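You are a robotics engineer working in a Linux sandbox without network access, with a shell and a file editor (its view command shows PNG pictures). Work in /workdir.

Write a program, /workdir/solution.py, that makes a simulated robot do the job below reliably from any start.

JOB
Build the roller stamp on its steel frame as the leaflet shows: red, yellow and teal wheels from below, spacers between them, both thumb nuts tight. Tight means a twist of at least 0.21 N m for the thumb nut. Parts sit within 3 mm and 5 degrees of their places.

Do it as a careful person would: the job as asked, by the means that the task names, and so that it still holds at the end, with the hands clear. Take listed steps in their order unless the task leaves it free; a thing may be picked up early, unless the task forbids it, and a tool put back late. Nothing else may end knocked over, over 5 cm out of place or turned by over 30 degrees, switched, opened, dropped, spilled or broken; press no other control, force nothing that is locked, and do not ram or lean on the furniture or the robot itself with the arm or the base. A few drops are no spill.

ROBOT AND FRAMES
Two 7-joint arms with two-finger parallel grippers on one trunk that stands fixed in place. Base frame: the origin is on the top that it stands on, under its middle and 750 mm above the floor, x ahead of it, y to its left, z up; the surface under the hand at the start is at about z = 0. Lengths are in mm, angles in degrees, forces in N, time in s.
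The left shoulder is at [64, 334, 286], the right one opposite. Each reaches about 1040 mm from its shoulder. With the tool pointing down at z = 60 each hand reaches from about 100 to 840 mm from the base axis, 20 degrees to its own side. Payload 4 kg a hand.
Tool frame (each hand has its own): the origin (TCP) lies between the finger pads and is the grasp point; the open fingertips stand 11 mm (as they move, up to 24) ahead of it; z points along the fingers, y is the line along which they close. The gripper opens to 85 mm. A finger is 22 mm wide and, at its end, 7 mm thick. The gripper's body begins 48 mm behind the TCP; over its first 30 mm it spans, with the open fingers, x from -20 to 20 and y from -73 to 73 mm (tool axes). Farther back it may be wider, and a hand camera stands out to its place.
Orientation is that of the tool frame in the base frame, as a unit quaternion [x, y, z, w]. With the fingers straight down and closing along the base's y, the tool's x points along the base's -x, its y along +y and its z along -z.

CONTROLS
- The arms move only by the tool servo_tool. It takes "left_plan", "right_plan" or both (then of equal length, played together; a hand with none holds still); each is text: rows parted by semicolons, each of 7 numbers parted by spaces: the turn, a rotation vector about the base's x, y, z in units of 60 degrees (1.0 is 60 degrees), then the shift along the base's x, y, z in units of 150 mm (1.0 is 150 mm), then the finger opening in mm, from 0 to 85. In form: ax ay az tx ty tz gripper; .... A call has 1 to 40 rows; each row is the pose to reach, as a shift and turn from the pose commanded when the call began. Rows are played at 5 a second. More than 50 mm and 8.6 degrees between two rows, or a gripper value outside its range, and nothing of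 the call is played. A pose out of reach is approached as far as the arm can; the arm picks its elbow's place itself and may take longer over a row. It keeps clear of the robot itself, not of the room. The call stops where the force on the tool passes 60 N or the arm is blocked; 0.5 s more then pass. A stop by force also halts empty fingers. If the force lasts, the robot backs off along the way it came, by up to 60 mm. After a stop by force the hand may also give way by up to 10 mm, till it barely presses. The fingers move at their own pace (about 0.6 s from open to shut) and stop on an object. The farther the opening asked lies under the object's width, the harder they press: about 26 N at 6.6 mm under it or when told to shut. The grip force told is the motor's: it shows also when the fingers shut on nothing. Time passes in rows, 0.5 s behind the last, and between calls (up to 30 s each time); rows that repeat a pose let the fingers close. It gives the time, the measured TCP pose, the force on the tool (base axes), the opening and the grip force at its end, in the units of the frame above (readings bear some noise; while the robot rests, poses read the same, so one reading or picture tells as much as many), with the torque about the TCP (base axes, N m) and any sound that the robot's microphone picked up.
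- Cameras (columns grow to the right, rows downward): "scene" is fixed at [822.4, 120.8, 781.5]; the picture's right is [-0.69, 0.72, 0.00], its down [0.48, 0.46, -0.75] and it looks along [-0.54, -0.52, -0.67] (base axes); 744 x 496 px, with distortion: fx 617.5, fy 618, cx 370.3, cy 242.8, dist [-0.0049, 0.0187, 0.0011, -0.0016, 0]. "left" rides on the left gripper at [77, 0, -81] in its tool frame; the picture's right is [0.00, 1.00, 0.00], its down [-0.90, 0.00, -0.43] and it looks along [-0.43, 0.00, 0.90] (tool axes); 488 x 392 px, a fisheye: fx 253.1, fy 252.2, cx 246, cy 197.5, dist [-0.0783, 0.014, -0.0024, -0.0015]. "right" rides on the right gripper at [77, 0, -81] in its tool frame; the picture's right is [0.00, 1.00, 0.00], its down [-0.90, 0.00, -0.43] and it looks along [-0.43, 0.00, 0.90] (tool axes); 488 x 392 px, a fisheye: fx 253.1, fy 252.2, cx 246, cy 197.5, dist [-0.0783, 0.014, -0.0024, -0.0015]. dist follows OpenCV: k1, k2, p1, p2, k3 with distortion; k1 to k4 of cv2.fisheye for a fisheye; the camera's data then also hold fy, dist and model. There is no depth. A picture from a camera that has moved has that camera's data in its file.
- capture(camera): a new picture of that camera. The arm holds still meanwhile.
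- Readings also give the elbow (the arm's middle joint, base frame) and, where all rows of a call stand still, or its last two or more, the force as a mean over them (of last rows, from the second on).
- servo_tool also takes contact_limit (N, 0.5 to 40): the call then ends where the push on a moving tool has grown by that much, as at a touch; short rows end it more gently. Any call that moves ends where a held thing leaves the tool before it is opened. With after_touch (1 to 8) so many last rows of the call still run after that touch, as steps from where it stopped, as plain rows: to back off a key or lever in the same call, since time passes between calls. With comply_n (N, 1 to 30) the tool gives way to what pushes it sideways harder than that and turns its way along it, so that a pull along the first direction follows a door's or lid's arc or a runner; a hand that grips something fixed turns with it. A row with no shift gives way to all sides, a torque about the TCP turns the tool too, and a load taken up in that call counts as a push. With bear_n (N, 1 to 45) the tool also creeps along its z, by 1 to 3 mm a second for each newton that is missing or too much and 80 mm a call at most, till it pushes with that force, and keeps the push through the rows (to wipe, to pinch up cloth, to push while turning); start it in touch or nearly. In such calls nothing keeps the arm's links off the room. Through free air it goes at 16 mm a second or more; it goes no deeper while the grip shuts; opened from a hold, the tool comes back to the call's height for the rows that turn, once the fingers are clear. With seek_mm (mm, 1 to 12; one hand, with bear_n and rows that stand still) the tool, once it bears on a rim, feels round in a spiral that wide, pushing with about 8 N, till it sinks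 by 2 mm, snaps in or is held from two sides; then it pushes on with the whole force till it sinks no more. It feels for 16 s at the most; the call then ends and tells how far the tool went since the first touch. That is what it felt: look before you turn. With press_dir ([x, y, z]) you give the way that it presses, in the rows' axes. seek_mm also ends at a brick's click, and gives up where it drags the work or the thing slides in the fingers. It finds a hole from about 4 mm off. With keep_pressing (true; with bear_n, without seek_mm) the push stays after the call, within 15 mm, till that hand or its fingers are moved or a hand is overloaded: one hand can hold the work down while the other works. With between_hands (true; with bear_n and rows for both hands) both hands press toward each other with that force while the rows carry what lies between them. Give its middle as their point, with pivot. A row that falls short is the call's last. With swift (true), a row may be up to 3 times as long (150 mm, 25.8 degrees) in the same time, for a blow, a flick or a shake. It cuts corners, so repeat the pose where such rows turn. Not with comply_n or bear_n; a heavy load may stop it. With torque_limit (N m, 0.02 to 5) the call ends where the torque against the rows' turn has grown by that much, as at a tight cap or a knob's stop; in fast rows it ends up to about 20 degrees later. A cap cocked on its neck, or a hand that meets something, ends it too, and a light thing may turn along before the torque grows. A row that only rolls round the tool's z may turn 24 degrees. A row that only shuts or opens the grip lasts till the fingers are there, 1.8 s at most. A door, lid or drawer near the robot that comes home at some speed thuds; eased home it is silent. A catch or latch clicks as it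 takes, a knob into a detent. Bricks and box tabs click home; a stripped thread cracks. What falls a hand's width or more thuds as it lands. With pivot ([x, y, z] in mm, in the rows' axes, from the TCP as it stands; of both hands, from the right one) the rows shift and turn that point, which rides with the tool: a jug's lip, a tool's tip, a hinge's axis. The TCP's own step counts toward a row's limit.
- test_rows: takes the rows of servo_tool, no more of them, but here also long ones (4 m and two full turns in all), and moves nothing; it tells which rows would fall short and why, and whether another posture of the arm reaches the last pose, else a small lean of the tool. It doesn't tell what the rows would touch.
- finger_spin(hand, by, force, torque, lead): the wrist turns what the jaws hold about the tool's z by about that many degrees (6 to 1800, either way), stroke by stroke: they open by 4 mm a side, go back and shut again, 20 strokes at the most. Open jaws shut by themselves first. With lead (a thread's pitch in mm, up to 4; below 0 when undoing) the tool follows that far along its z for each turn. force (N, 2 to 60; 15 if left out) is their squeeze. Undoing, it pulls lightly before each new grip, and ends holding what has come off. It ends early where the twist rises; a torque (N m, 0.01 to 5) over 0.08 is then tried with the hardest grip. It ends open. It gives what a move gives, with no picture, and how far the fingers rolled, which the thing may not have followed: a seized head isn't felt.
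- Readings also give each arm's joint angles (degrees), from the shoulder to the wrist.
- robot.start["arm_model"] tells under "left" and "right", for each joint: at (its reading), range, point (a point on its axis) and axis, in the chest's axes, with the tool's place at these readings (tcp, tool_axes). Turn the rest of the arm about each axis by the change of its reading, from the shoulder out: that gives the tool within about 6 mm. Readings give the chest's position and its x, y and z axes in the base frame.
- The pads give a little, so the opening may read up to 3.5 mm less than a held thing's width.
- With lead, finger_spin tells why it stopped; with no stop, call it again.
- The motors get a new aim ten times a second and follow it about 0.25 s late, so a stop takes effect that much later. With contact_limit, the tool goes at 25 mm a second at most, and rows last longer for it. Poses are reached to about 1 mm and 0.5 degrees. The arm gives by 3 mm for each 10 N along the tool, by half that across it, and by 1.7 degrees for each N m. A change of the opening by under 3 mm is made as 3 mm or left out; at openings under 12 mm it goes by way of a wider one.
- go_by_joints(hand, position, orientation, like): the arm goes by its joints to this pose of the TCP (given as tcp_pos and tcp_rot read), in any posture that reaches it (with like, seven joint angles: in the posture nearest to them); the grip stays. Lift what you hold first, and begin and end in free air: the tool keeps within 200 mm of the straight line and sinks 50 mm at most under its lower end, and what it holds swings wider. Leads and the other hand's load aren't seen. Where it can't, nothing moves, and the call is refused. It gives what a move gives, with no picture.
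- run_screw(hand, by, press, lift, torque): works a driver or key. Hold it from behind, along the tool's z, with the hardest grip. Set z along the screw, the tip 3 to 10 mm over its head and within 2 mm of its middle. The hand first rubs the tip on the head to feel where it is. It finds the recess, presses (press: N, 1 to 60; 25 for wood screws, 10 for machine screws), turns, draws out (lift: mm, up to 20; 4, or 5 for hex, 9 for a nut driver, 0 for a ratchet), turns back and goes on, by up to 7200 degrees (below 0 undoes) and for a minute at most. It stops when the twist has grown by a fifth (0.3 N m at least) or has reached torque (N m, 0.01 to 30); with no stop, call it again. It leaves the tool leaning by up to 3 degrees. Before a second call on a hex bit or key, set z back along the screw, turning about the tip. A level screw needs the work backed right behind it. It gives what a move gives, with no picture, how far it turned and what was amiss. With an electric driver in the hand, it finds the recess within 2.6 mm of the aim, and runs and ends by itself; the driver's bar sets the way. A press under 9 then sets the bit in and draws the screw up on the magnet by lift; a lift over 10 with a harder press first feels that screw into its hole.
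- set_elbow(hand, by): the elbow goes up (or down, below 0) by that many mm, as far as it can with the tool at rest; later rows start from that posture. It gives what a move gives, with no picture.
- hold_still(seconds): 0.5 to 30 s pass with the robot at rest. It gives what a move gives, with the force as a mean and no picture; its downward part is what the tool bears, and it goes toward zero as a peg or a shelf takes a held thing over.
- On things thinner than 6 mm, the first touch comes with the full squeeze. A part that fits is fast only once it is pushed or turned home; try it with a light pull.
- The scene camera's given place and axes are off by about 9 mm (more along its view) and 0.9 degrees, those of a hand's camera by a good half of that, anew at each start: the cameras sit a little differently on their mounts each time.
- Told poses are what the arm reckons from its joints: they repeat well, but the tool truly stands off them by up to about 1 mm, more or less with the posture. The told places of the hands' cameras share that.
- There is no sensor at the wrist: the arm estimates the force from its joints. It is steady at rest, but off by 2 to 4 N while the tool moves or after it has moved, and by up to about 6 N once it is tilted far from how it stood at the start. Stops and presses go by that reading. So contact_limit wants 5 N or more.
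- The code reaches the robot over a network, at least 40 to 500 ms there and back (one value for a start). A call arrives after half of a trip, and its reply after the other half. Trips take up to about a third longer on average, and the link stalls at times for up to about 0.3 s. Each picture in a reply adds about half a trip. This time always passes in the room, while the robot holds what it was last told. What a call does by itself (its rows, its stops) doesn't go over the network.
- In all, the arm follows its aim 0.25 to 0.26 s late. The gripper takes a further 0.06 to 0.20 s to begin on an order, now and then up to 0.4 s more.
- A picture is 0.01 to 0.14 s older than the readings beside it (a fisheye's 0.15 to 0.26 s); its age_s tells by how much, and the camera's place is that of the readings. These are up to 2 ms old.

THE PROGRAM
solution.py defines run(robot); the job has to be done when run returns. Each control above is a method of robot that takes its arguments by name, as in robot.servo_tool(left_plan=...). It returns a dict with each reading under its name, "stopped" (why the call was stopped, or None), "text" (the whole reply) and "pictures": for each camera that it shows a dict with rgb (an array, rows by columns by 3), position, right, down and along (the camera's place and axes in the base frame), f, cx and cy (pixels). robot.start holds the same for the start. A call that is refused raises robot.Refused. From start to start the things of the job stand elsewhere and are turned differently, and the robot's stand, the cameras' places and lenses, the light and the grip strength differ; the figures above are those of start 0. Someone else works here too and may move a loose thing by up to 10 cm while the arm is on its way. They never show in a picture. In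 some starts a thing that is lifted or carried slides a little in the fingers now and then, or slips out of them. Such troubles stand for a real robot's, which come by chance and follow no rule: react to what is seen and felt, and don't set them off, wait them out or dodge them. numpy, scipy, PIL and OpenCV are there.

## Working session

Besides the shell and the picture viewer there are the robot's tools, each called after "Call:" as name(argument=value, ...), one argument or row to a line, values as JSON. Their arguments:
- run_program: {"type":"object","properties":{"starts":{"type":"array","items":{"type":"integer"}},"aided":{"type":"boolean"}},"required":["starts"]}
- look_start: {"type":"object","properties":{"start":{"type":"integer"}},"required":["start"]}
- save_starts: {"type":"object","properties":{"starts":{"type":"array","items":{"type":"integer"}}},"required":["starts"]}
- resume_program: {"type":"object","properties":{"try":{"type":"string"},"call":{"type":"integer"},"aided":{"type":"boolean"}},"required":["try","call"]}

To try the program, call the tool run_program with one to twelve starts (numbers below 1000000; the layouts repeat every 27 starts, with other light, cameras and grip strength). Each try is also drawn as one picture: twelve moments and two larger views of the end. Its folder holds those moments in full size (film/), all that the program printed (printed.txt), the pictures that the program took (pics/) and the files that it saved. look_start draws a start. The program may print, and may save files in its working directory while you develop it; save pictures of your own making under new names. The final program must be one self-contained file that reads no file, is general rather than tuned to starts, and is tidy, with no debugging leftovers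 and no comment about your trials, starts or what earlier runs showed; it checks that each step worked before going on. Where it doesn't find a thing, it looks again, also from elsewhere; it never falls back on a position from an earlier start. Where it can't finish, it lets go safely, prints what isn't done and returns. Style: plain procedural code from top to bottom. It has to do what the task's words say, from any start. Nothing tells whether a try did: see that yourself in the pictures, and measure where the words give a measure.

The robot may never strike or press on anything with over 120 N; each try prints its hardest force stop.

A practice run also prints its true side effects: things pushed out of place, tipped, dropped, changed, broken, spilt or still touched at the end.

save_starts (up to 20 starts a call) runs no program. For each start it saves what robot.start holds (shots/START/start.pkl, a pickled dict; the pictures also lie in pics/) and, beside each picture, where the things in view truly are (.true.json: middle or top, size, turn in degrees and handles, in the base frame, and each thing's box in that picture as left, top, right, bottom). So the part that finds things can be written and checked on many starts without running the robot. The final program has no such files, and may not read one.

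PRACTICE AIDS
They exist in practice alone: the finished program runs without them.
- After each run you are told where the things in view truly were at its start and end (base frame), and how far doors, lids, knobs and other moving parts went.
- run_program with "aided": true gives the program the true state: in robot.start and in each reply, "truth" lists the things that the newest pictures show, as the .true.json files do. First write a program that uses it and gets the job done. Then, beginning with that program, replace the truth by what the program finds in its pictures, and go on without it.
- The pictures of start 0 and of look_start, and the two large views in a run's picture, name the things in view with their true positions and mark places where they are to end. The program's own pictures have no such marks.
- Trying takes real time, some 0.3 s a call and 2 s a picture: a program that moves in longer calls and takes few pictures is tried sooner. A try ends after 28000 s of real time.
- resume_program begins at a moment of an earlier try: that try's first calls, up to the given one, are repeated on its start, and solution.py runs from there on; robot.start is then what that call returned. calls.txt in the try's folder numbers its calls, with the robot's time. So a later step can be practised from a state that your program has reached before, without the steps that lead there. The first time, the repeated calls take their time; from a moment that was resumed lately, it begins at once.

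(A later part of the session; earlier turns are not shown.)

Call:
run_program(
  starts=[138,142,143,144,145,146,147,148,149,150,151,152],
)

```text
start 138: the program ran to its end; ended at 1083 s after 510 calls; force stops 0; side effects: none; picture: runs/045_start138/film.png
truly, at the start (base frame, mm): roller frame middle [223.0, -334.0, 39.0], turned 114.0 degrees; red pattern wheel middle [216.0, -521.0, 14.0], turned -9.0 degrees; yellow pattern wheel middle [127.0, -627.0, 14.0], turned -3.0 degrees; teal pattern wheel middle [227.0, -640.0, 14.0], turned 11.0 degrees; spacer middle [316.0, -630.0, 13.0], turned -84.0 degrees; spacer middle [309.0, -568.0, 13.0], turned -84.0 degrees; ink roller middle [303.0, -501.0, 35.0], turned -84.0 degrees; roller handle middle [241.0, -163.0, 35.0], turned 78.0 degrees; cheek plate middle [149.0, -107.0, 20.0], turned 87.0 degrees; thumb nut middle [315.0, -154.0, 15.0], turned -93.0 degrees; thumb nut middle [318.0, -75.0, 15.0], turned -93.0 degrees; wheel board middle [221.0, -571.0, 4.0], turned 96.0 degrees; blue pattern wheel middle [129.0, -530.0, 14.0], turned 16.0 degrees; handle board middle [229.0, -110.0, 9.0], turned 87.0 degrees; leaflet middle [-142.0, -627.0, 133.0], turned 80.0 degrees
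truly, at the end (base frame, mm): roller frame middle [323.0, -340.0, 39.0], turned 90.0 degrees; red pattern wheel middle [323.0, -395.0, 11.0], turned 36.0 degrees; yellow pattern wheel middle [323.0, -394.0, 32.0], turned 101.0 degrees; teal pattern wheel middle [323.0, -394.0, 53.0], turned 87.0 degrees; ink roller middle [323.0, -354.0, 32.0], turned 66.0 degrees; roller handle middle [324.0, -259.0, 32.0], turned 90.0 degrees; cheek plate middle [323.0, -340.0, 62.0], turned 89.0 degrees; thumb nut middle [324.0, -282.0, 73.0], turned 152.0 degrees; thumb nut middle [323.0, -394.0, 72.0], turned -85.0 degrees; wheel board middle [221.0, -571.0, 4.0], turned 96.0 degrees; blue pattern wheel middle [129.0, -530.0, 14.0], turned 16.0 degrees; napkin middle [159.0, 188.0, 20.0], its own corners [[187.0, 268.0, 0.0], [286.0, 162.0, 0.0], [122.0, 57.0, 0.0], [19.0, 144.0, 0.0]], 36% lying open; leaflet middle [-142.0, -627.0, 133.0], turned 80.0 degrees
The roller stamp is built and both thumb nuts are tight.

start 142: the program ran to its end; ended at 1187 s after 558 calls; force stops 0; side effects: none; picture: runs/045_start142/film.png
truly, at the start (base frame, mm): roller frame middle [177.0, -355.0, 39.0], turned 109.0 degrees; red pattern wheel middle [220.0, -510.0, 14.0], turned -15.0 degrees; yellow pattern wheel middle [119.0, -622.0, 14.0], turned -162.0 degrees; teal pattern wheel middle [208.0, -605.0, 14.0], turned 159.0 degrees; spacer middle [309.0, -627.0, 13.0], turned -90.0 degrees; spacer middle [308.0, -565.0, 13.0], turned -90.0 degrees; ink roller middle [308.0, -497.0, 35.0], turned -90.0 degrees; roller handle middle [361.0, -200.0, 27.0], turned -97.0 degrees; cheek plate middle [142.0, -90.0, 20.0], turned 84.0 degrees; thumb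 nut middle [305.0, -137.0, 15.0], turned 4.0 degrees; thumb nut middle [313.0, -67.0, 15.0], turned -96.0 degrees; wheel board middle [220.0, -560.0, 4.0], turned 90.0 degrees; blue pattern wheel middle [132.0, -510.0, 14.0], turned 10.0 degrees; handle board middle [222.0, -98.0, 9.0], turned 84.0 degrees
truly, at the end (base frame, mm): roller frame middle [324.0, -343.0, 39.0], turned 89.0 degrees; red pattern wheel middle [323.0, -397.0, 11.0], turned 30.0 degrees; yellow pattern wheel middle [323.0, -397.0, 32.0], turned 166.0 degrees; teal pattern wheel middle [324.0, -398.0, 53.0], turned 38.0 degrees; ink roller middle [323.0, -356.0, 32.0], turned 152.0 degrees; roller handle middle [325.0, -262.0, 32.0], turned 90.0 degrees; cheek plate middle [325.0, -344.0, 62.0], turned 90.0 degrees; thumb nut middle [324.0, -285.0, 73.0], turned 66.0 degrees; thumb nut middle [323.0, -397.0, 72.0], turned -114.0 degrees; ink dauber middle [367.0, 430.0, 26.0], turned -90.0 degrees; square printing block middle [300.0, 425.0, 23.0], turned -86.0 degrees; violet fabric ink bottle middle [230.0, 428.0, 31.0], turned 80.0 degrees; wheel board middle [220.0, -560.0, 4.0], turned 90.0 degrees; blue pattern wheel middle [132.0, -510.0, 14.0], turned 10.0 degrees; napkin middle [159.0, 188.0, 20.0], its own corners [[187.0, 268.0, 0.0], [286.0, 162.0, 0.0], [122.0, 57.0, 0.0], [19.0, 144.0, 0.0]], 36% lying open; leaflet middle [-119.0, -580.0, 133.0], turned 87.0 degrees
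The roller stamp is built and both thumb nuts are tight.

start 143: the program ran to its end; ended at 1326 s after 554 calls; force stops 0; side effects: none; picture: runs/045_start143/film.png
truly, at the start (base frame, mm): roller frame middle [195.0, -349.0, 39.0], turned 87.0 degrees; red pattern wheel middle [238.0, -550.0, 14.0], turned -6.0 degrees; yellow pattern wheel middle [166.0, -663.0, 14.0], turned 69.0 degrees; teal pattern wheel middle [253.0, -649.0, 14.0], turned 19.0 degrees; spacer middle [343.0, -653.0, 13.0], turned -81.0 degrees; spacer middle [333.0, -592.0, 13.0], turned -81.0 degrees; ink roller middle [316.0, -539.0, 35.0], turned 130.0 degrees; roller handle middle [81.0, -186.0, 14.0], turned -98.0 degrees; cheek plate middle [181.0, -81.0, 20.0], turned 84.0 degrees; thumb nut middle [335.0, -129.0, 15.0], turned -117.0 degrees; thumb nut middle [352.0, -59.0, 15.0], turned -96.0 degrees; wheel board middle [246.0, -600.0, 4.0], turned 99.0 degrees; blue pattern wheel middle [151.0, -564.0, 14.0], turned 19.0 degrees; handle board middle [260.0, -89.0, 9.0], turned 84.0 degrees
truly, at the end (base frame, mm): roller frame middle [324.0, -344.0, 39.0], turned 91.0 degrees; red pattern wheel middle [325.0, -398.0, 11.0], turned -95.0 degrees; yellow pattern wheel middle [325.0, -398.0, 32.0], turned 176.0 degrees; teal pattern wheel middle [325.0, -398.0, 53.0], turned 65.0 degrees; ink roller middle [325.0, -358.0, 32.0], turned -59.0 degrees; roller handle middle [324.0, -263.0, 32.0], turned 91.0 degrees; cheek plate middle [325.0, -344.0, 62.0], turned 91.0 degrees; thumb nut middle [323.0, -286.0, 73.0], turned 85.0 degrees; thumb nut middle [325.0, -398.0, 72.0], turned -107.0 degrees; wheel board middle [246.0, -600.0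, 4.0], turned 99.0 degrees; blue pattern wheel middle [151.0, -564.0, 14.0], turned 19.0 degrees; napkin middle [159.0, 188.0, 20.0], its own corners [[187.0, 268.0, 0.0], [286.0, 162.0, 0.0], [122.0, 57.0, 0.0], [19.0, 144.0, 0.0]], 36% lying open; leaflet middle [-136.0, -622.0, 133.0], turned 80.0 degrees
The roller stamp is built and both thumb nuts are tight.

start 144: the program ran to its end; ended at 1054 s after 499 calls; force stops 0; side effects: none; picture: runs/045_start144/film.png
truly, at the start (base frame, mm): roller frame middle [179.0, -354.0, 39.0], turned 107.0 degrees; red pattern wheel middle [255.0, -575.0, 14.0], turned -38.0 degrees; yellow pattern wheel middle [134.0, -632.0, 14.0], turned 37.0 degrees; teal pattern wheel middle [215.0, -667.0, 14.0], turned -13.0 degrees; spacer middle [289.0, -718.0, 13.0], turned -113.0 degrees; spacer middle [313.0, -661.0, 13.0], turned -113.0 degrees; ink roller middle [340.0, -598.0, 35.0], turned -113.0 degrees; roller handle middle [261.0, -156.0, 35.0], turned -87.0 degrees; cheek plate middle [182.0, -88.0, 20.0], turned 79.0 degrees; thumb nut middle [339.0, -160.0, 15.0], turned -101.0 degrees; thumb nut middle [368.0, -94.0, 15.0], turned -19.0 degrees; wheel board middle [235.0, -621.0, 4.0], turned 67.0 degrees; blue pattern wheel middle [174.0, -540.0, 14.0], turned -13.0 degrees; leaflet middle [-68.0, -624.0, 133.0], turned 88.0 degrees; handle board middle [260.0, -103.0, 9.0], turned 79.0 degrees
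truly, at the end (base frame, mm): roller frame middle [322.0, -351.0, 39.0], turned 80.0 degrees; red pattern wheel middle [313.0, -405.0, 11.0], turned -153.0 degrees; yellow pattern wheel middle [313.0, -405.0, 32.0], turned 117.0 degrees; teal pattern wheel middle [313.0, -404.0, 53.0], turned 67.0 degrees; roller handle middle [334.0, -272.0, 32.0], turned 82.0 degrees; cheek plate middle [321.0, -352.0, 62.0], turned 80.0 degrees; thumb nut middle [332.0, -294.0, 73.0], turned -171.0 degrees; thumb nut middle [312.0, -404.0, 72.0], turned -115.0 degrees; wheel board middle [235.0, -621.0, 4.0], turned 67.0 degrees; blue pattern wheel middle [174.0, -540.0, 14.0], turned -13.0 degrees; leaflet middle [-68.0, -624.0, 133.0], turned 88.0 degrees; napkin middle [159.0, 188.0, 20.0], its own corners [[187.0, 268.0, 0.0], [286.0, 162.0, 0.0], [122.0, 57.0, 0.0], [19.0, 144.0, 0.0]], 36% lying open
The roller stamp is built and both thumb nuts are tight.

start 145: the program ran to its end; ended at 1123 s after 509 calls; force stops 0; side effects: none; picture: runs/045_start145/film.png
truly, at the start (base frame, mm): roller frame middle [216.0, -358.0, 39.0], turned 79.0 degrees; red pattern wheel middle [292.0, -513.0, 14.0], turned -48.0 degrees; yellow pattern wheel middle [190.0, -620.0, 14.0], turned 62.0 degrees; teal pattern wheel middle [278.0, -617.0, 14.0], turned 12.0 degrees; spacer middle [367.0, -631.0, 13.0], turned -88.0 degrees; spacer middle [364.0, -569.0, 13.0], turned -88.0 degrees; ink roller middle [361.0, -501.0, 35.0], turned -88.0 degrees; roller handle middle [235.0, -174.0, 35.0], turned 91.0 degrees; cheek plate middle [174.0, -120.0, 20.0], turned 90.0 degrees; thumb nut middle [361.0, -172.0, 15.0], turned -115.0 degrees; thumb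 nut middle [349.0, -95.0, 15.0], turned -162.0 degrees; leaflet middle [-66.0, -680.0, 133.0], turned 108.0 degrees; wheel board middle [276.0, -567.0, 4.0], turned 92.0 degrees; blue pattern wheel middle [186.0, -520.0, 14.0], turned 12.0 degrees; handle board middle [254.0, -121.0, 9.0], turned 90.0 degrees
truly, at the end (base frame, mm): roller frame middle [325.0, -357.0, 39.0], turned 90.0 degrees; red pattern wheel middle [325.0, -411.0, 11.0], turned -151.0 degrees; yellow pattern wheel middle [325.0, -411.0, 32.0], turned 166.0 degrees; teal pattern wheel middle [325.0, -411.0, 53.0], turned -132.0 degrees; ink roller middle [325.0, -371.0, 32.0], turned 48.0 degrees; roller handle middle [323.0, -276.0, 32.0], turned 92.0 degrees; cheek plate middle [325.0, -358.0, 62.0], turned 90.0 degrees; thumb nut middle [324.0, -299.0, 73.0], turned -48.0 degrees; thumb nut middle [325.0, -411.0, 72.0], turned -140.0 degrees; ink dauber middle [367.0, 430.0, 26.0], turned -90.0 degrees; square printing block middle [300.0, 425.0, 23.0], turned -86.0 degrees; violet fabric ink bottle middle [230.0, 428.0, 31.0], turned 80.0 degrees; wheel board middle [276.0, -567.0, 4.0], turned 92.0 degrees; blue pattern wheel middle [186.0, -520.0, 14.0], turned 12.0 degrees; round printing block middle [160.0, 430.0, 23.0], turned -90.0 degrees; leaflet middle [-66.0, -680.0, 133.0], turned 108.0 degrees
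The roller stamp is built and both thumb nuts are tight.

start 146: the program ran to its end; ended at 1137 s after 528 calls; force stops 0; side effects: none; picture: runs/045_start146/film.png
truly, at the start (base frame, mm): roller frame middle [187.0, -309.0, 39.0], turned 62.0 degrees; red pattern wheel middle [261.0, -575.0, 14.0], turned -42.0 degrees; yellow pattern wheel middle [137.0, -623.0, 14.0], turned 33.0 degrees; teal pattern wheel middle [215.0, -664.0, 14.0], turned -17.0 degrees; spacer middle [265.0, -730.0, 13.0], turned 170.0 degrees; spacer middle [314.0, -665.0, 13.0], turned -117.0 degrees; ink roller middle [345.0, -605.0, 35.0], turned -117.0 degrees; roller handle middle [304.0, -226.0, 26.0], turned -70.0 degrees; cheek plate middle [182.0, -91.0, 20.0], turned 97.0 degrees; thumb nut middle [353.0, -111.0, 15.0], turned -83.0 degrees; thumb nut middle [344.0, -32.0, 15.0], turned -83.0 degrees; wheel board middle [238.0, -619.0, 4.0], turned 63.0 degrees; handle board middle [261.0, -81.0, 9.0], turned 97.0 degrees; blue pattern wheel middle [183.0, -535.0, 14.0], turned -17.0 degrees; leaflet middle [-136.0, -687.0, 133.0], turned 90.0 degrees
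truly, at the end (base frame, mm): roller frame middle [322.0, -341.0, 39.0], turned 88.0 degrees; red pattern wheel middle [321.0, -395.0, 11.0], turned 61.0 degrees; yellow pattern wheel middle [320.0, -395.0, 32.0], turned -30.0 degrees; teal pattern wheel middle [320.0, -395.0, 53.0], turned -95.0 degrees; ink roller middle [322.0, -354.0, 32.0], turned -151.0 degrees; roller handle middle [324.0, -261.0, 32.0], turned 88.0 degrees; cheek plate middle [321.0, -342.0, 62.0], turned 88.0 degrees; thumb nut middle [324.0, -283.0, 73.0], turned 9.0 degrees; thumb nut middle [320.0, -395.0, 72.0], turned 137.0 degrees; wheel board middle [238.0, -619.0, 4.0], turned 63.0 degrees; blue pattern wheel middle [183.0, -535.0, 14.0], turned -17.0 degrees; napkin middle [159.0, 188.0, 20.0], its own corners [[187.0, 268.0, 0.0], [286.0, 162.0, 0.0], [122.0, 57.0, 0.0], [19.0, 144.0, 0.0]], 36% lying open; leaflet middle [-136.0, -687.0, 133.0], turned 90.0 degrees
The roller stamp is built and both thumb nuts are tight.

start 147: the program ran to its end; ended at 1325 s after 584 calls; force stops 0; side effects: none; picture: runs/045_start147/film.png
truly, at the start (base frame, mm): roller frame middle [183.0, -345.0, 39.0], turned 81.0 degrees; red pattern wheel middle [265.0, -587.0, 14.0], turned -9.0 degrees; yellow pattern wheel middle [187.0, -695.0, 14.0], turned 66.0 degrees; teal pattern wheel middle [284.0, -698.0, 14.0], turned -166.0 degrees; spacer middle [359.0, -703.0, 13.0], turned -145.0 degrees; spacer middle [355.0, -652.0, 13.0], turned -140.0 degrees; ink roller middle [351.0, -567.0, 35.0], turned -84.0 degrees; roller handle middle [141.0, -232.0, 14.0], turned -175.0 degrees; cheek plate middle [160.0, -84.0, 20.0], turned 87.0 degrees; thumb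 nut middle [325.0, -132.0, 15.0], turned -93.0 degrees; thumb nut middle [324.0, -37.0, 15.0], turned 67.0 degrees; wheel board middle [270.0, -637.0, 4.0], turned 96.0 degrees; blue pattern wheel middle [177.0, -596.0, 14.0], turned 16.0 degrees; leaflet middle [-103.0, -670.0, 133.0], turned 89.0 degrees; handle board middle [239.0, -88.0, 9.0], turned 87.0 degrees
truly, at the end (base frame, mm): roller frame middle [326.0, -343.0, 39.0], turned 92.0 degrees; red pattern wheel middle [327.0, -397.0, 11.0], turned 84.0 degrees; yellow pattern wheel middle [328.0, -397.0, 32.0], turned 152.0 degrees; teal pattern wheel middle [328.0, -397.0, 53.0], turned 75.0 degrees; ink roller middle [326.0, -357.0, 32.0], turned 158.0 degrees; roller handle middle [324.0, -263.0, 32.0], turned 91.0 degrees; cheek plate middle [326.0, -344.0, 62.0], turned 92.0 degrees; thumb nut middle [324.0, -285.0, 73.0], turned -22.0 degrees; thumb nut middle [327.0, -397.0, 72.0], turned 108.0 degrees; wheel board middle [270.0, -637.0, 4.0], turned 96.0 degrees; blue pattern wheel middle [177.0, -596.0, 14.0], turned 16.0 degrees; napkin middle [159.0, 188.0, 20.0], its own corners [[187.0, 268.0, 0.0], [286.0, 162.0, 0.0], [122.0, 57.0, 0.0], [19.0, 144.0, 0.0]], 36% lying open; leaflet middle [-103.0, -670.0, 133.0], turned 89.0 degrees
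The roller stamp is built and both thumb nuts are tight.

start 148: the program ran to its end; ended at 1148 s after 537 calls; force stops 0; side effects: none; picture: runs/045_start148/film.png
truly, at the start (base frame, mm): roller frame middle [197.0, -385.0, 39.0], turned 112.0 degrees; red pattern wheel middle [186.0, -549.0, 14.0], turned -12.0 degrees; yellow pattern wheel middle [105.0, -654.0, 14.0], turned 63.0 degrees; teal pattern wheel middle [193.0, -649.0, 14.0], turned 13.0 degrees; spacer middle [281.0, -661.0, 13.0], turned -87.0 degrees; spacer middle [288.0, -616.0, 13.0], turned -76.0 degrees; ink roller middle [274.0, -532.0, 35.0], turned -87.0 degrees; roller handle middle [94.0, -40.0, 27.0], turned 89.0 degrees; cheek plate middle [182.0, -138.0, 20.0], turned 99.0 degrees; thumb nut middle [354.0, -152.0, 15.0], turned -81.0 degrees; thumb nut middle [342.0, -73.0, 15.0], turned -81.0 degrees; wheel board middle [190.0, -599.0, 4.0], turned 93.0 degrees; blue pattern wheel middle [99.0, -554.0, 14.0], turned 13.0 degrees; leaflet middle [-179.0, -592.0, 133.0], turned 89.0 degrees; handle board middle [261.0, -126.0, 9.0], turned 99.0 degrees
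truly, at the end (base frame, mm): roller frame middle [325.0, -344.0, 39.0], turned 90.0 degrees; red pattern wheel middle [325.0, -398.0, 11.0], turned -117.0 degrees; yellow pattern wheel middle [325.0, -398.0, 32.0], turned 139.0 degrees; teal pattern wheel middle [325.0, -398.0, 53.0], turned 105.0 degrees; roller handle middle [324.0, -263.0, 32.0], turned 91.0 degrees; cheek plate middle [325.0, -344.0, 62.0], turned 90.0 degrees; thumb nut middle [324.0, -286.0, 73.0], turned 150.0 degrees; thumb nut middle [325.0, -398.0, 72.0], turned -67.0 degrees; wheel board middle [190.0, -599.0, 4.0], turned 93.0 degrees; blue pattern wheel middle [99.0, -554.0, 14.0], turned 13.0 degrees; napkin middle [159.0, 188.0, 20.0], its own corners [[187.0, 268.0, 0.0], [286.0, 162.0, 0.0], [122.0, 57.0, 0.0], [19.0, 144.0, 0.0]], 36% lying open
The roller stamp is built and both thumb nuts are tight.

start 149: the program ran to its end; ended at 1119 s after 540 calls; force stops 0; side effects: none; picture: runs/045_start149/film.png
truly, at the start (base frame, mm): roller frame middle [229.0, -320.0, 39.0], turned -33.0 degrees; red pattern wheel middle [229.0, -539.0, 14.0], turned -24.0 degrees; yellow pattern wheel middle [126.0, -623.0, 14.0], turned 51.0 degrees; teal pattern wheel middle [213.0, -637.0, 14.0], turned 1.0 degrees; spacer middle [297.0, -669.0, 13.0], turned -99.0 degrees; spacer middle [307.0, -608.0, 13.0], turned -99.0 degrees; ink roller middle [318.0, -541.0, 35.0], turned -99.0 degrees; roller handle middle [210.0, -159.0, 35.0], turned 57.0 degrees; cheek plate middle [119.0, -78.0, 20.0], turned 91.0 degrees; thumb nut middle [288.0, -115.0, 15.0], turned -89.0 degrees; thumb nut middle [287.0, -35.0, 15.0], turned -89.0 degrees; wheel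 board middle [221.0, -588.0, 4.0], turned 81.0 degrees; blue pattern wheel middle [142.0, -524.0, 14.0], turned 1.0 degrees; leaflet middle [-121.0, -673.0, 133.0], turned 80.0 degrees
truly, at the end (base frame, mm): roller frame middle [325.0, -340.0, 39.0], turned 87.0 degrees; red pattern wheel middle [322.0, -394.0, 11.0], turned 3.0 degrees; yellow pattern wheel middle [322.0, -394.0, 32.0], turned 2.0 degrees; teal pattern wheel middle [321.0, -394.0, 53.0], turned 118.0 degrees; ink roller middle [324.0, -353.0, 32.0], turned 32.0 degrees; roller handle middle [328.0, -258.0, 32.0], turned 88.0 degrees; cheek plate middle [324.0, -339.0, 62.0], turned 87.0 degrees; thumb nut middle [328.0, -282.0, 73.0], turned -51.0 degrees; thumb nut middle [322.0, -394.0, 72.0], turned -78.0 degrees; wheel board middle [221.0, -588.0, 4.0], turned 81.0 degrees; blue pattern wheel middle [142.0, -524.0, 14.0], turned 1.0 degrees; napkin middle [159.0, 188.0, 20.0], its own corners [[187.0, 268.0, 0.0], [286.0, 162.0, 0.0], [122.0, 57.0, 0.0], [19.0, 144.0, 0.0]], 36% lying open; leaflet middle [-121.0, -673.0, 133.0], turned 80.0 degrees
The roller stamp is built and both thumb nuts are tight.

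start 150: the program ran to its end; ended at 1147 s after 558 calls; force stops 0; side effects: none; picture: runs/045_start150/film.png
truly, at the start (base frame, mm): roller frame middle [173.0, -344.0, 39.0], turned 71.0 degrees; red pattern wheel middle [203.0, -609.0, 14.0], turned -8.0 degrees; yellow pattern wheel middle [127.0, -718.0, 14.0], turned 67.0 degrees; teal pattern wheel middle [214.0, -708.0, 14.0], turned 17.0 degrees; spacer middle [311.0, -694.0, 13.0], turned 179.0 degrees; spacer middle [296.0, -655.0, 13.0], turned -83.0 degrees; ink roller middle [302.0, -594.0, 35.0], turned -173.0 degrees; roller handle middle [311.0, -245.0, 14.0], turned -15.0 degrees; cheek plate middle [177.0, -95.0, 20.0], turned 92.0 degrees; thumb nut middle [347.0, -129.0, 15.0], turned -88.0 degrees; thumb nut middle [344.0, -49.0, 15.0], turned -88.0 degrees; wheel board middle [208.0, -659.0, 4.0], turned 97.0 degrees; blue pattern wheel middle [115.0, -619.0, 14.0], turned 17.0 degrees; leaflet middle [-102.0, -607.0, 133.0], turned 91.0 degrees; handle board middle [257.0, -92.0, 9.0], turned 92.0 degrees
truly, at the end (base frame, mm): roller frame middle [326.0, -345.0, 39.0], turned 89.0 degrees; red pattern wheel middle [325.0, -398.0, 11.0], turned 143.0 degrees; yellow pattern wheel middle [326.0, -398.0, 32.0], turned 126.0 degrees; teal pattern wheel middle [326.0, -398.0, 53.0], turned -75.0 degrees; ink roller middle [326.0, -358.0, 32.0], turned -99.0 degrees; roller handle middle [326.0, -264.0, 32.0], turned 90.0 degrees; cheek plate middle [325.0, -346.0, 62.0], turned 90.0 degrees; thumb nut middle [326.0, -287.0, 73.0], turned -79.0 degrees; thumb nut middle [325.0, -399.0, 72.0], turned -128.0 degrees; wheel board middle [208.0, -659.0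, 4.0], turned 97.0 degrees; blue pattern wheel middle [115.0, -619.0, 14.0], turned 17.0 degrees; napkin middle [159.0, 188.0, 20.0], its own corners [[187.0, 268.0, 0.0], [286.0, 162.0, 0.0], [122.0, 57.0, 0.0], [19.0, 144.0, 0.0]], 36% lying open; leaflet middle [-102.0, -607.0, 133.0], turned 91.0 degrees
The roller stamp is built and both thumb nuts are tight.

start 151: the program ran to its end; ended at 1147 s after 528 calls; force stops 0; side effects: none; picture: runs/045_start151/film.png
truly, at the start (base frame, mm): roller frame middle [243.0, -330.0, 39.0], turned 135.0 degrees; red pattern wheel middle [219.0, -511.0, 14.0], turned -20.0 degrees; yellow pattern wheel middle [123.0, -603.0, 14.0], turned 55.0 degrees; teal pattern wheel middle [210.0, -610.0, 14.0], turned 5.0 degrees; spacer middle [296.0, -636.0, 13.0], turned -95.0 degrees; spacer middle [302.0, -574.0, 13.0], turned -95.0 degrees; ink roller middle [308.0, -507.0, 35.0], turned -95.0 degrees; roller handle middle [318.0, -223.0, 14.0], turned 2.0 degrees; cheek plate middle [186.0, -88.0, 20.0], turned 95.0 degrees; thumb nut middle [357.0, -113.0, 15.0], turned -85.0 degrees; thumb nut middle [349.0, -44.0, 15.0], turned -111.0 degrees; wheel board middle [215.0, -561.0, 4.0], turned 85.0 degrees; blue pattern wheel middle [132.0, -503.0, 14.0], turned 5.0 degrees; handle board middle [266.0, -81.0, 9.0], turned 95.0 degrees; leaflet middle [-135.0, -580.0, 133.0], turned 93.0 degrees
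truly, at the end (base frame, mm): roller frame middle [326.0, -340.0, 39.0], turned 89.0 degrees; red pattern wheel middle [325.0, -394.0, 11.0], turned 40.0 degrees; yellow pattern wheel middle [325.0, -394.0, 32.0], turned 85.0 degrees; teal pattern wheel middle [325.0, -394.0, 53.0], turned 94.0 degrees; ink roller middle [326.0, -354.0, 32.0], turned 145.0 degrees; roller handle middle [326.0, -260.0, 32.0], turned 90.0 degrees; cheek plate middle [325.0, -341.0, 62.0], turned 89.0 degrees; thumb nut middle [326.0, -282.0, 73.0], turned -3.0 degrees; thumb nut middle [325.0, -394.0, 72.0], turned -85.0 degrees; ink dauber middle [367.0, 430.0, 26.0], turned -90.0 degrees; square printing block middle [300.0, 425.0, 23.0], turned -86.0 degrees; violet fabric ink bottle middle [230.0, 428.0, 31.0], turned 80.0 degrees; wheel board middle [215.0, -561.0, 4.0], turned 85.0 degrees; round printing block middle [160.0, 430.0, 23.0], turned -90.0 degrees; blue pattern wheel middle [132.0, -503.0, 14.0], turned 5.0 degrees; green fabric ink bottle middle [92.0, 425.0, 31.0], turned 80.0 degrees
The roller stamp is built and both thumb nuts are tight.

start 152: the program ran to its end; ended at 456 s after 147 calls; force stops 0; side effects: none; picture: runs/045_start152/film.png
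truly, at the start (base frame, mm): roller frame middle [156.0, -363.0, 39.0], turned 88.0 degrees; red pattern wheel middle [252.0, -519.0, 14.0], turned -14.0 degrees; yellow pattern wheel middle [147.0, -628.0, 14.0], turned -54.0 degrees; teal pattern wheel middle [255.0, -619.0, 14.0], turned 11.0 degrees; spacer middle [343.0, -635.0, 13.0], turned -89.0 degrees; spacer middle [342.0, -573.0, 13.0], turned -89.0 degrees; ink roller middle [358.0, -494.0, 35.0], turned 19.0 degrees; roller handle middle [165.0, -162.0, 35.0], turned -90.0 degrees; cheek plate middle [107.0, -132.0, 20.0], turned 90.0 degrees; thumb nut middle [275.0, -172.0, 15.0], turned -90.0 degrees; thumb nut middle [287.0, -85.0, 15.0], turned 167.0 degrees; blue pattern wheel middle [164.0, -521.0, 14.0], turned 11.0 degrees; wheel board middle [254.0, -569.0, 4.0], turned 91.0 degrees; leaflet middle [-110.0, -687.0, 133.0], turned 100.0 degrees
truly, at the end (base frame, mm): roller frame middle [156.0, -363.0, 39.0], turned 88.0 degrees; red pattern wheel middle [252.0, -519.0, 14.0], turned -14.0 degrees; yellow pattern wheel middle [147.0, -628.0, 14.0], turned -54.0 degrees; teal pattern wheel middle [255.0, -619.0, 14.0], turned 11.0 degrees; spacer middle [343.0, -635.0, 13.0], turned -89.0 degrees; spacer middle [342.0, -573.0, 13.0], turned -89.0 degrees; ink roller middle [358.0, -494.0, 35.0], turned 19.0 degrees; roller handle middle [165.0, -162.0, 35.0], turned -90.0 degrees; cheek plate middle [107.0, -132.0, 20.0], turned 90.0 degrees; thumb nut middle [275.0, -172.0, 15.0], turned -90.0 degrees; thumb nut middle [287.0, -85.0, 15.0], turned 167.0 degrees; wheel board middle [254.0, -569.0, 4.0], turned 91.0 degrees; blue pattern wheel middle [164.0, -521.0, 14.0], turned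 11.0 degrees; green fabric ink bottle middle [92.0, 425.0, 31.0], turned 80.0 degrees; napkin middle [159.0, 188.0, 20.0], its own corners [[187.0, 268.0, 0.0], [286.0, 162.0, 0.0], [122.0, 57.0, 0.0], [19.0, 144.0, 0.0]], 36% lying open; leaflet middle [-110.0, -687.0, 133.0], turned 100.0 degrees
Giving up, as there is no frame to be seen. Not done:
```

```bash
cd /workdir; cat runs/045_start152/printed.txt | tail -5; dev/lg 045_start152 0 200 220 | head -80; dev/ev 045_start138 045_start14* 045_start150 045_start151
```

```text
Giving up, as there is no frame to be seen. Not done:
 0 0 ==== WORK look_for (['red wheel', 'yellow wheel', 'teal whe
 23 44 tumbled red wheel [252.8 -519. 17.8] yaw 73.0 tilt 1.6 q 0.39 m 0.47 n 1274 LEANS 
 23 44 slow search_tumbled 18
 23 44 tumbled yellow wheel [144.2 -626.8 6. ] yaw -130.2 q 0.36 m 0.39 n 1034 
 23 44 slow search_tumbled 15
 23 44 tumbled teal wheel [255.9 -618.4 6. ] yaw 7.3 q 0.26 m 0.43 n 900 
 23 44 slow search_tumbled 12
 23 44 tumbled blue wheel [165. -520.7 16.5] yaw -7.6 tilt 2.7 q 0.24 m 0.46 n 1205 LEANS 
 23 44 slow search_tumbled 12
 23 44 tumbled ink roller [358. -496.5 37.6] yaw 133.9 tilt 0.6 q 0.30 m 0.61 n 714 LEANS 
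 23 44 slow search_tumbled 12
 23 44 tumbled cheek plate [109.7 -134.1 50.7] yaw 87.0 tilt 7.1 q 0.24 m 0.34 n 1141 LEANS 
 23 44 slow search_tumbled 13
 23 44 tumbled frame [165.5 -341.4 -16.3] yaw 86.7 tilt 56.9 q 0.00 m 0.12 n 2706 LEANS 
 23 44 slow search_tumbled 14
 23 44 tumbled handle [166.4 -120.9 38.9] yaw -90.0 tilt 0.8 q 0.29 m 0.34 n 1220 LEANS 
 23 44 slow search_tumbled 13
 23 44 tumbled thumb nut [277.1 -169. 7. ] yaw 173.3 q 0.33 m 0.28 n 496 
 23 44 slow search_tumbled 13
 23 44 tumbled thumb nut [276.9 -169.2 7. ] yaw 120.9 q 0.33 m 0.28 n 496 
 23 44 slow search_tumbled 14
 23 44 tumbled spacer [121.7 -97.1 45.5] yaw -83.4 tilt 76.5 q 0.24 m 0.33 n 295 LEANS 
 23 44 slow search_tumbled 12
 23 44 tumbled spacer [122.3 -106.6 52.4] yaw -95.9 tilt 72.6 q 0.26 m 0.34 n 211 LEANS 
 23 44 slow search_tumbled 12
 23 44 SURVEY missing ['red wheel', 'yellow wheel', 'teal wheel', 'blue wheel', 'ink roller', 'cheek plate', 'frame', 'handle', 'thumb nut'] [] [[-7.8, 3.4, -19.7, -0.3, 0.4, 1.5], [3.0, -2.0, -5.4, -0.5, -0.5, 0.8]]
 23 44 thumb nut [292. -74.3 7. ] yaw 0.1 q 0.42 m 0.48 n 427 
 23 44 spacer [347.8 -637.1 4.5] yaw 0.4 q 0.47 m 0.53 n 314 
 23 44 spacer [346.8 -572.6 4.5] yaw 0.0 q 0.46 m 0.52 n 325 
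 23 44 slow survey 176
 47 119 follow False 9 thumb nut [292. -74.3 7. ] yaw 0.1 q 0.42 m 0.48 n 427 
 47 119 follow False 9 spacer [346.8 -572.6 4.5] yaw 0.0 q 0.46 m 0.52 n 325 
 47 119 tumbled yellow wheel [143.1 -627.1 0.5] yaw 174.1 tilt 8.1 q 0.00 m 0.14 n 16 LEANS 
 47 119 slow search_tumbled 13
 47 119 tumbled teal wheel [256.1 -619.7 6. ] yaw -38.4 q 0.23 m 0.39 n 975 
 47 119 slow search_tumbled 11
 47 119 tumbled blue wheel [167. -516.7 6. ] yaw -77.7 q 0.46 m 0.48 n 938 
 47 119 slow search_tumbled 13
 47 119 tumbled ink roller [163.3 -517.4 8.1] yaw 179.4 tilt 78.3 q 0.00 m 0.31 n 386 LEANS 
 47 119 slow search_tumbled 12
 47 119 tumbled cheek plate [100.6 -125.2 21.3] yaw 139.5 tilt 55.1 q 0.00 m 0.24 n 1056 LEANS 
 47 119 slow search_tumbled 12
 47 119 tumbled frame [244.6 -243.5 33.2] yaw -0.4 tilt 80.9 q 0.09 m 0.13 n 2387 LEANS 
 47 119 slow search_tumbled 13
 47 119 tumbled handle [162.4 -148.8 18.9] yaw 114.9 tilt 50.8 q 0.00 m 0.23 n 1024 LEANS 
 47 119 slow search_tumbled 13
 47 119 tumbled thumb nut [283. -167.3 7. ] yaw -9.3 q 0.32 m 0.26 n 395 
 47 119 slow search_tumbled 12
 47 119 tumbled thumb nut [283. -167.3 7. ] yaw -152.1 q 0.31 m 0.26 n 395 
 47 119 slow search_tumbled 13
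 47 119 tumbled spacer [111.1 -105.3 42.4] yaw -88.5 tilt 46.1 q 0.24 m 0.29 n 261 LEANS 
 47 119 slow search_tumbled 11
 47 119 SURVEY missing ['yellow wheel', 'teal wheel', 'ink roller', 'cheek plate', 'frame', 'handle', 'thumb nut', 'thumb nut', 'spacer'] [] [[-11.4, 10.1, -17.9, -1.4, 0.3, 1.0], [5.2, -6.6, 2.2, -0.9, -1.3, 1.7]]
 47 119 spacer [344.3 -639.2 4.5] yaw 0.4 q 0.52 m 0.55 n 380 
 47 119 blue wheel [167.5 -517.7 6. ] yaw -77.7 q 0.46 m 0.51 n 939 
 47 119 slow survey 137
 49 151 . go_by_joints right {'position': [250.0, -730.0, 260.0], 'orientation': [0.766044443118978, -0.6427876096865394, -4.690669376351366e-17, -3.9359389436709925e-17], 'like': [np.float64(-64.59228189105153), 20, 0, 
 72 194 follow False 9 red wheel [146.1 -624.9 6. ] yaw -0.0 q 0.65 m 0.70 n 505 
 72 194 follow False 9 blue wheel [167.5 -517.7 6. ] yaw -77.7 q 0.46 m 0.51 n 939 
 72 194 tumbled red wheel [257. -520.1 16.3] yaw 71.1 tilt 3.9 q 0.34 m 0.41 n 852 LEANS 
 72 194 slow search_tumbled 13
 72 194 tumbled yellow wheel [143.4 -624.5 6. ] yaw -155.4 q 0.45 m 0.38 n 831 
 72 194 slow search_tumbled 13
 72 194 tumbled teal wheel [255.7 -618.7 15.2] yaw 123.3 tilt 27.8 q 0.22 m 0.41 n 687 LEANS 
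 72 194 slow search_tumbled 13
 72 194 tumbled blue wheel [165.7 -514.6 6. ] yaw 90.7 q 0.40 m 0.39 n 877 
 72 194 slow search_tumbled 13
 72 194 tumbled ink roller [163.8 -517.1 20.5] yaw -152.1 tilt 64.9 q 0.00 m 0.31 n 443 LEANS 
 72 194 slow search_tumbled 12
 72 194 tumbled cheek plate [108.7 -132.9 24. ] yaw 85.4 tilt 8.4 q 0.32 m 0.39 n 964 LEANS 
 72 194 slow search_tumbled 13
 72 194 tumbled frame [272.2 -244.6 30.1] yaw -179.7 tilt 71.5 q 0.09 m 0.11 n 2158 LEANS 
 72 194 slow search_tumbled 13
 72 194 tumbled handle [124.5 -158.9 -40.4] yaw 122.1 tilt 64.8 q 0.00 m 0.27 n 811 LEANS 
 72 194 slow search_tumbled 12
 72 194 tumbled thumb nut [148.9 -613.8 25.5] yaw 174.3 tilt 27.4 q 0.40 m 0.33 n 395 LEANS 
 72 194 slow search_tumbled 13
 72 194 tumbled thumb nut [274.7 -170.4 25.1] yaw -121.0 tilt 21.6 q 0.30 m 0.35 n 294 LEANS 
 72 194 slow search_tumbled 13
 72 194 SURVEY missing ['red wheel', 'teal wheel', 'ink roller', 'cheek plate', 'frame', 'handle', 'thumb nut'] [] [[-9.8, -4.7, -2.4, -0.8, 0.6, 0.1], [4.2, -4.4, 0.2, -0.5, -0.8, 0.8]]
138 | 23:SURVEY []; 38:put frameL; real 1452 cpu 91Traceback (most recent call last):
  File "/workdir/dev/ev", line 6, in <module>
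    for l in open('/workdir/runs/%s/log.txt'%run):
             ~~~~^^^^^^^^^^^^^^^^^^^^^^^^^^^^^^^^
FileNotFoundError: [Errno 2] No such file or directory: '/workdir/runs/045_start14*/log.txt'
```

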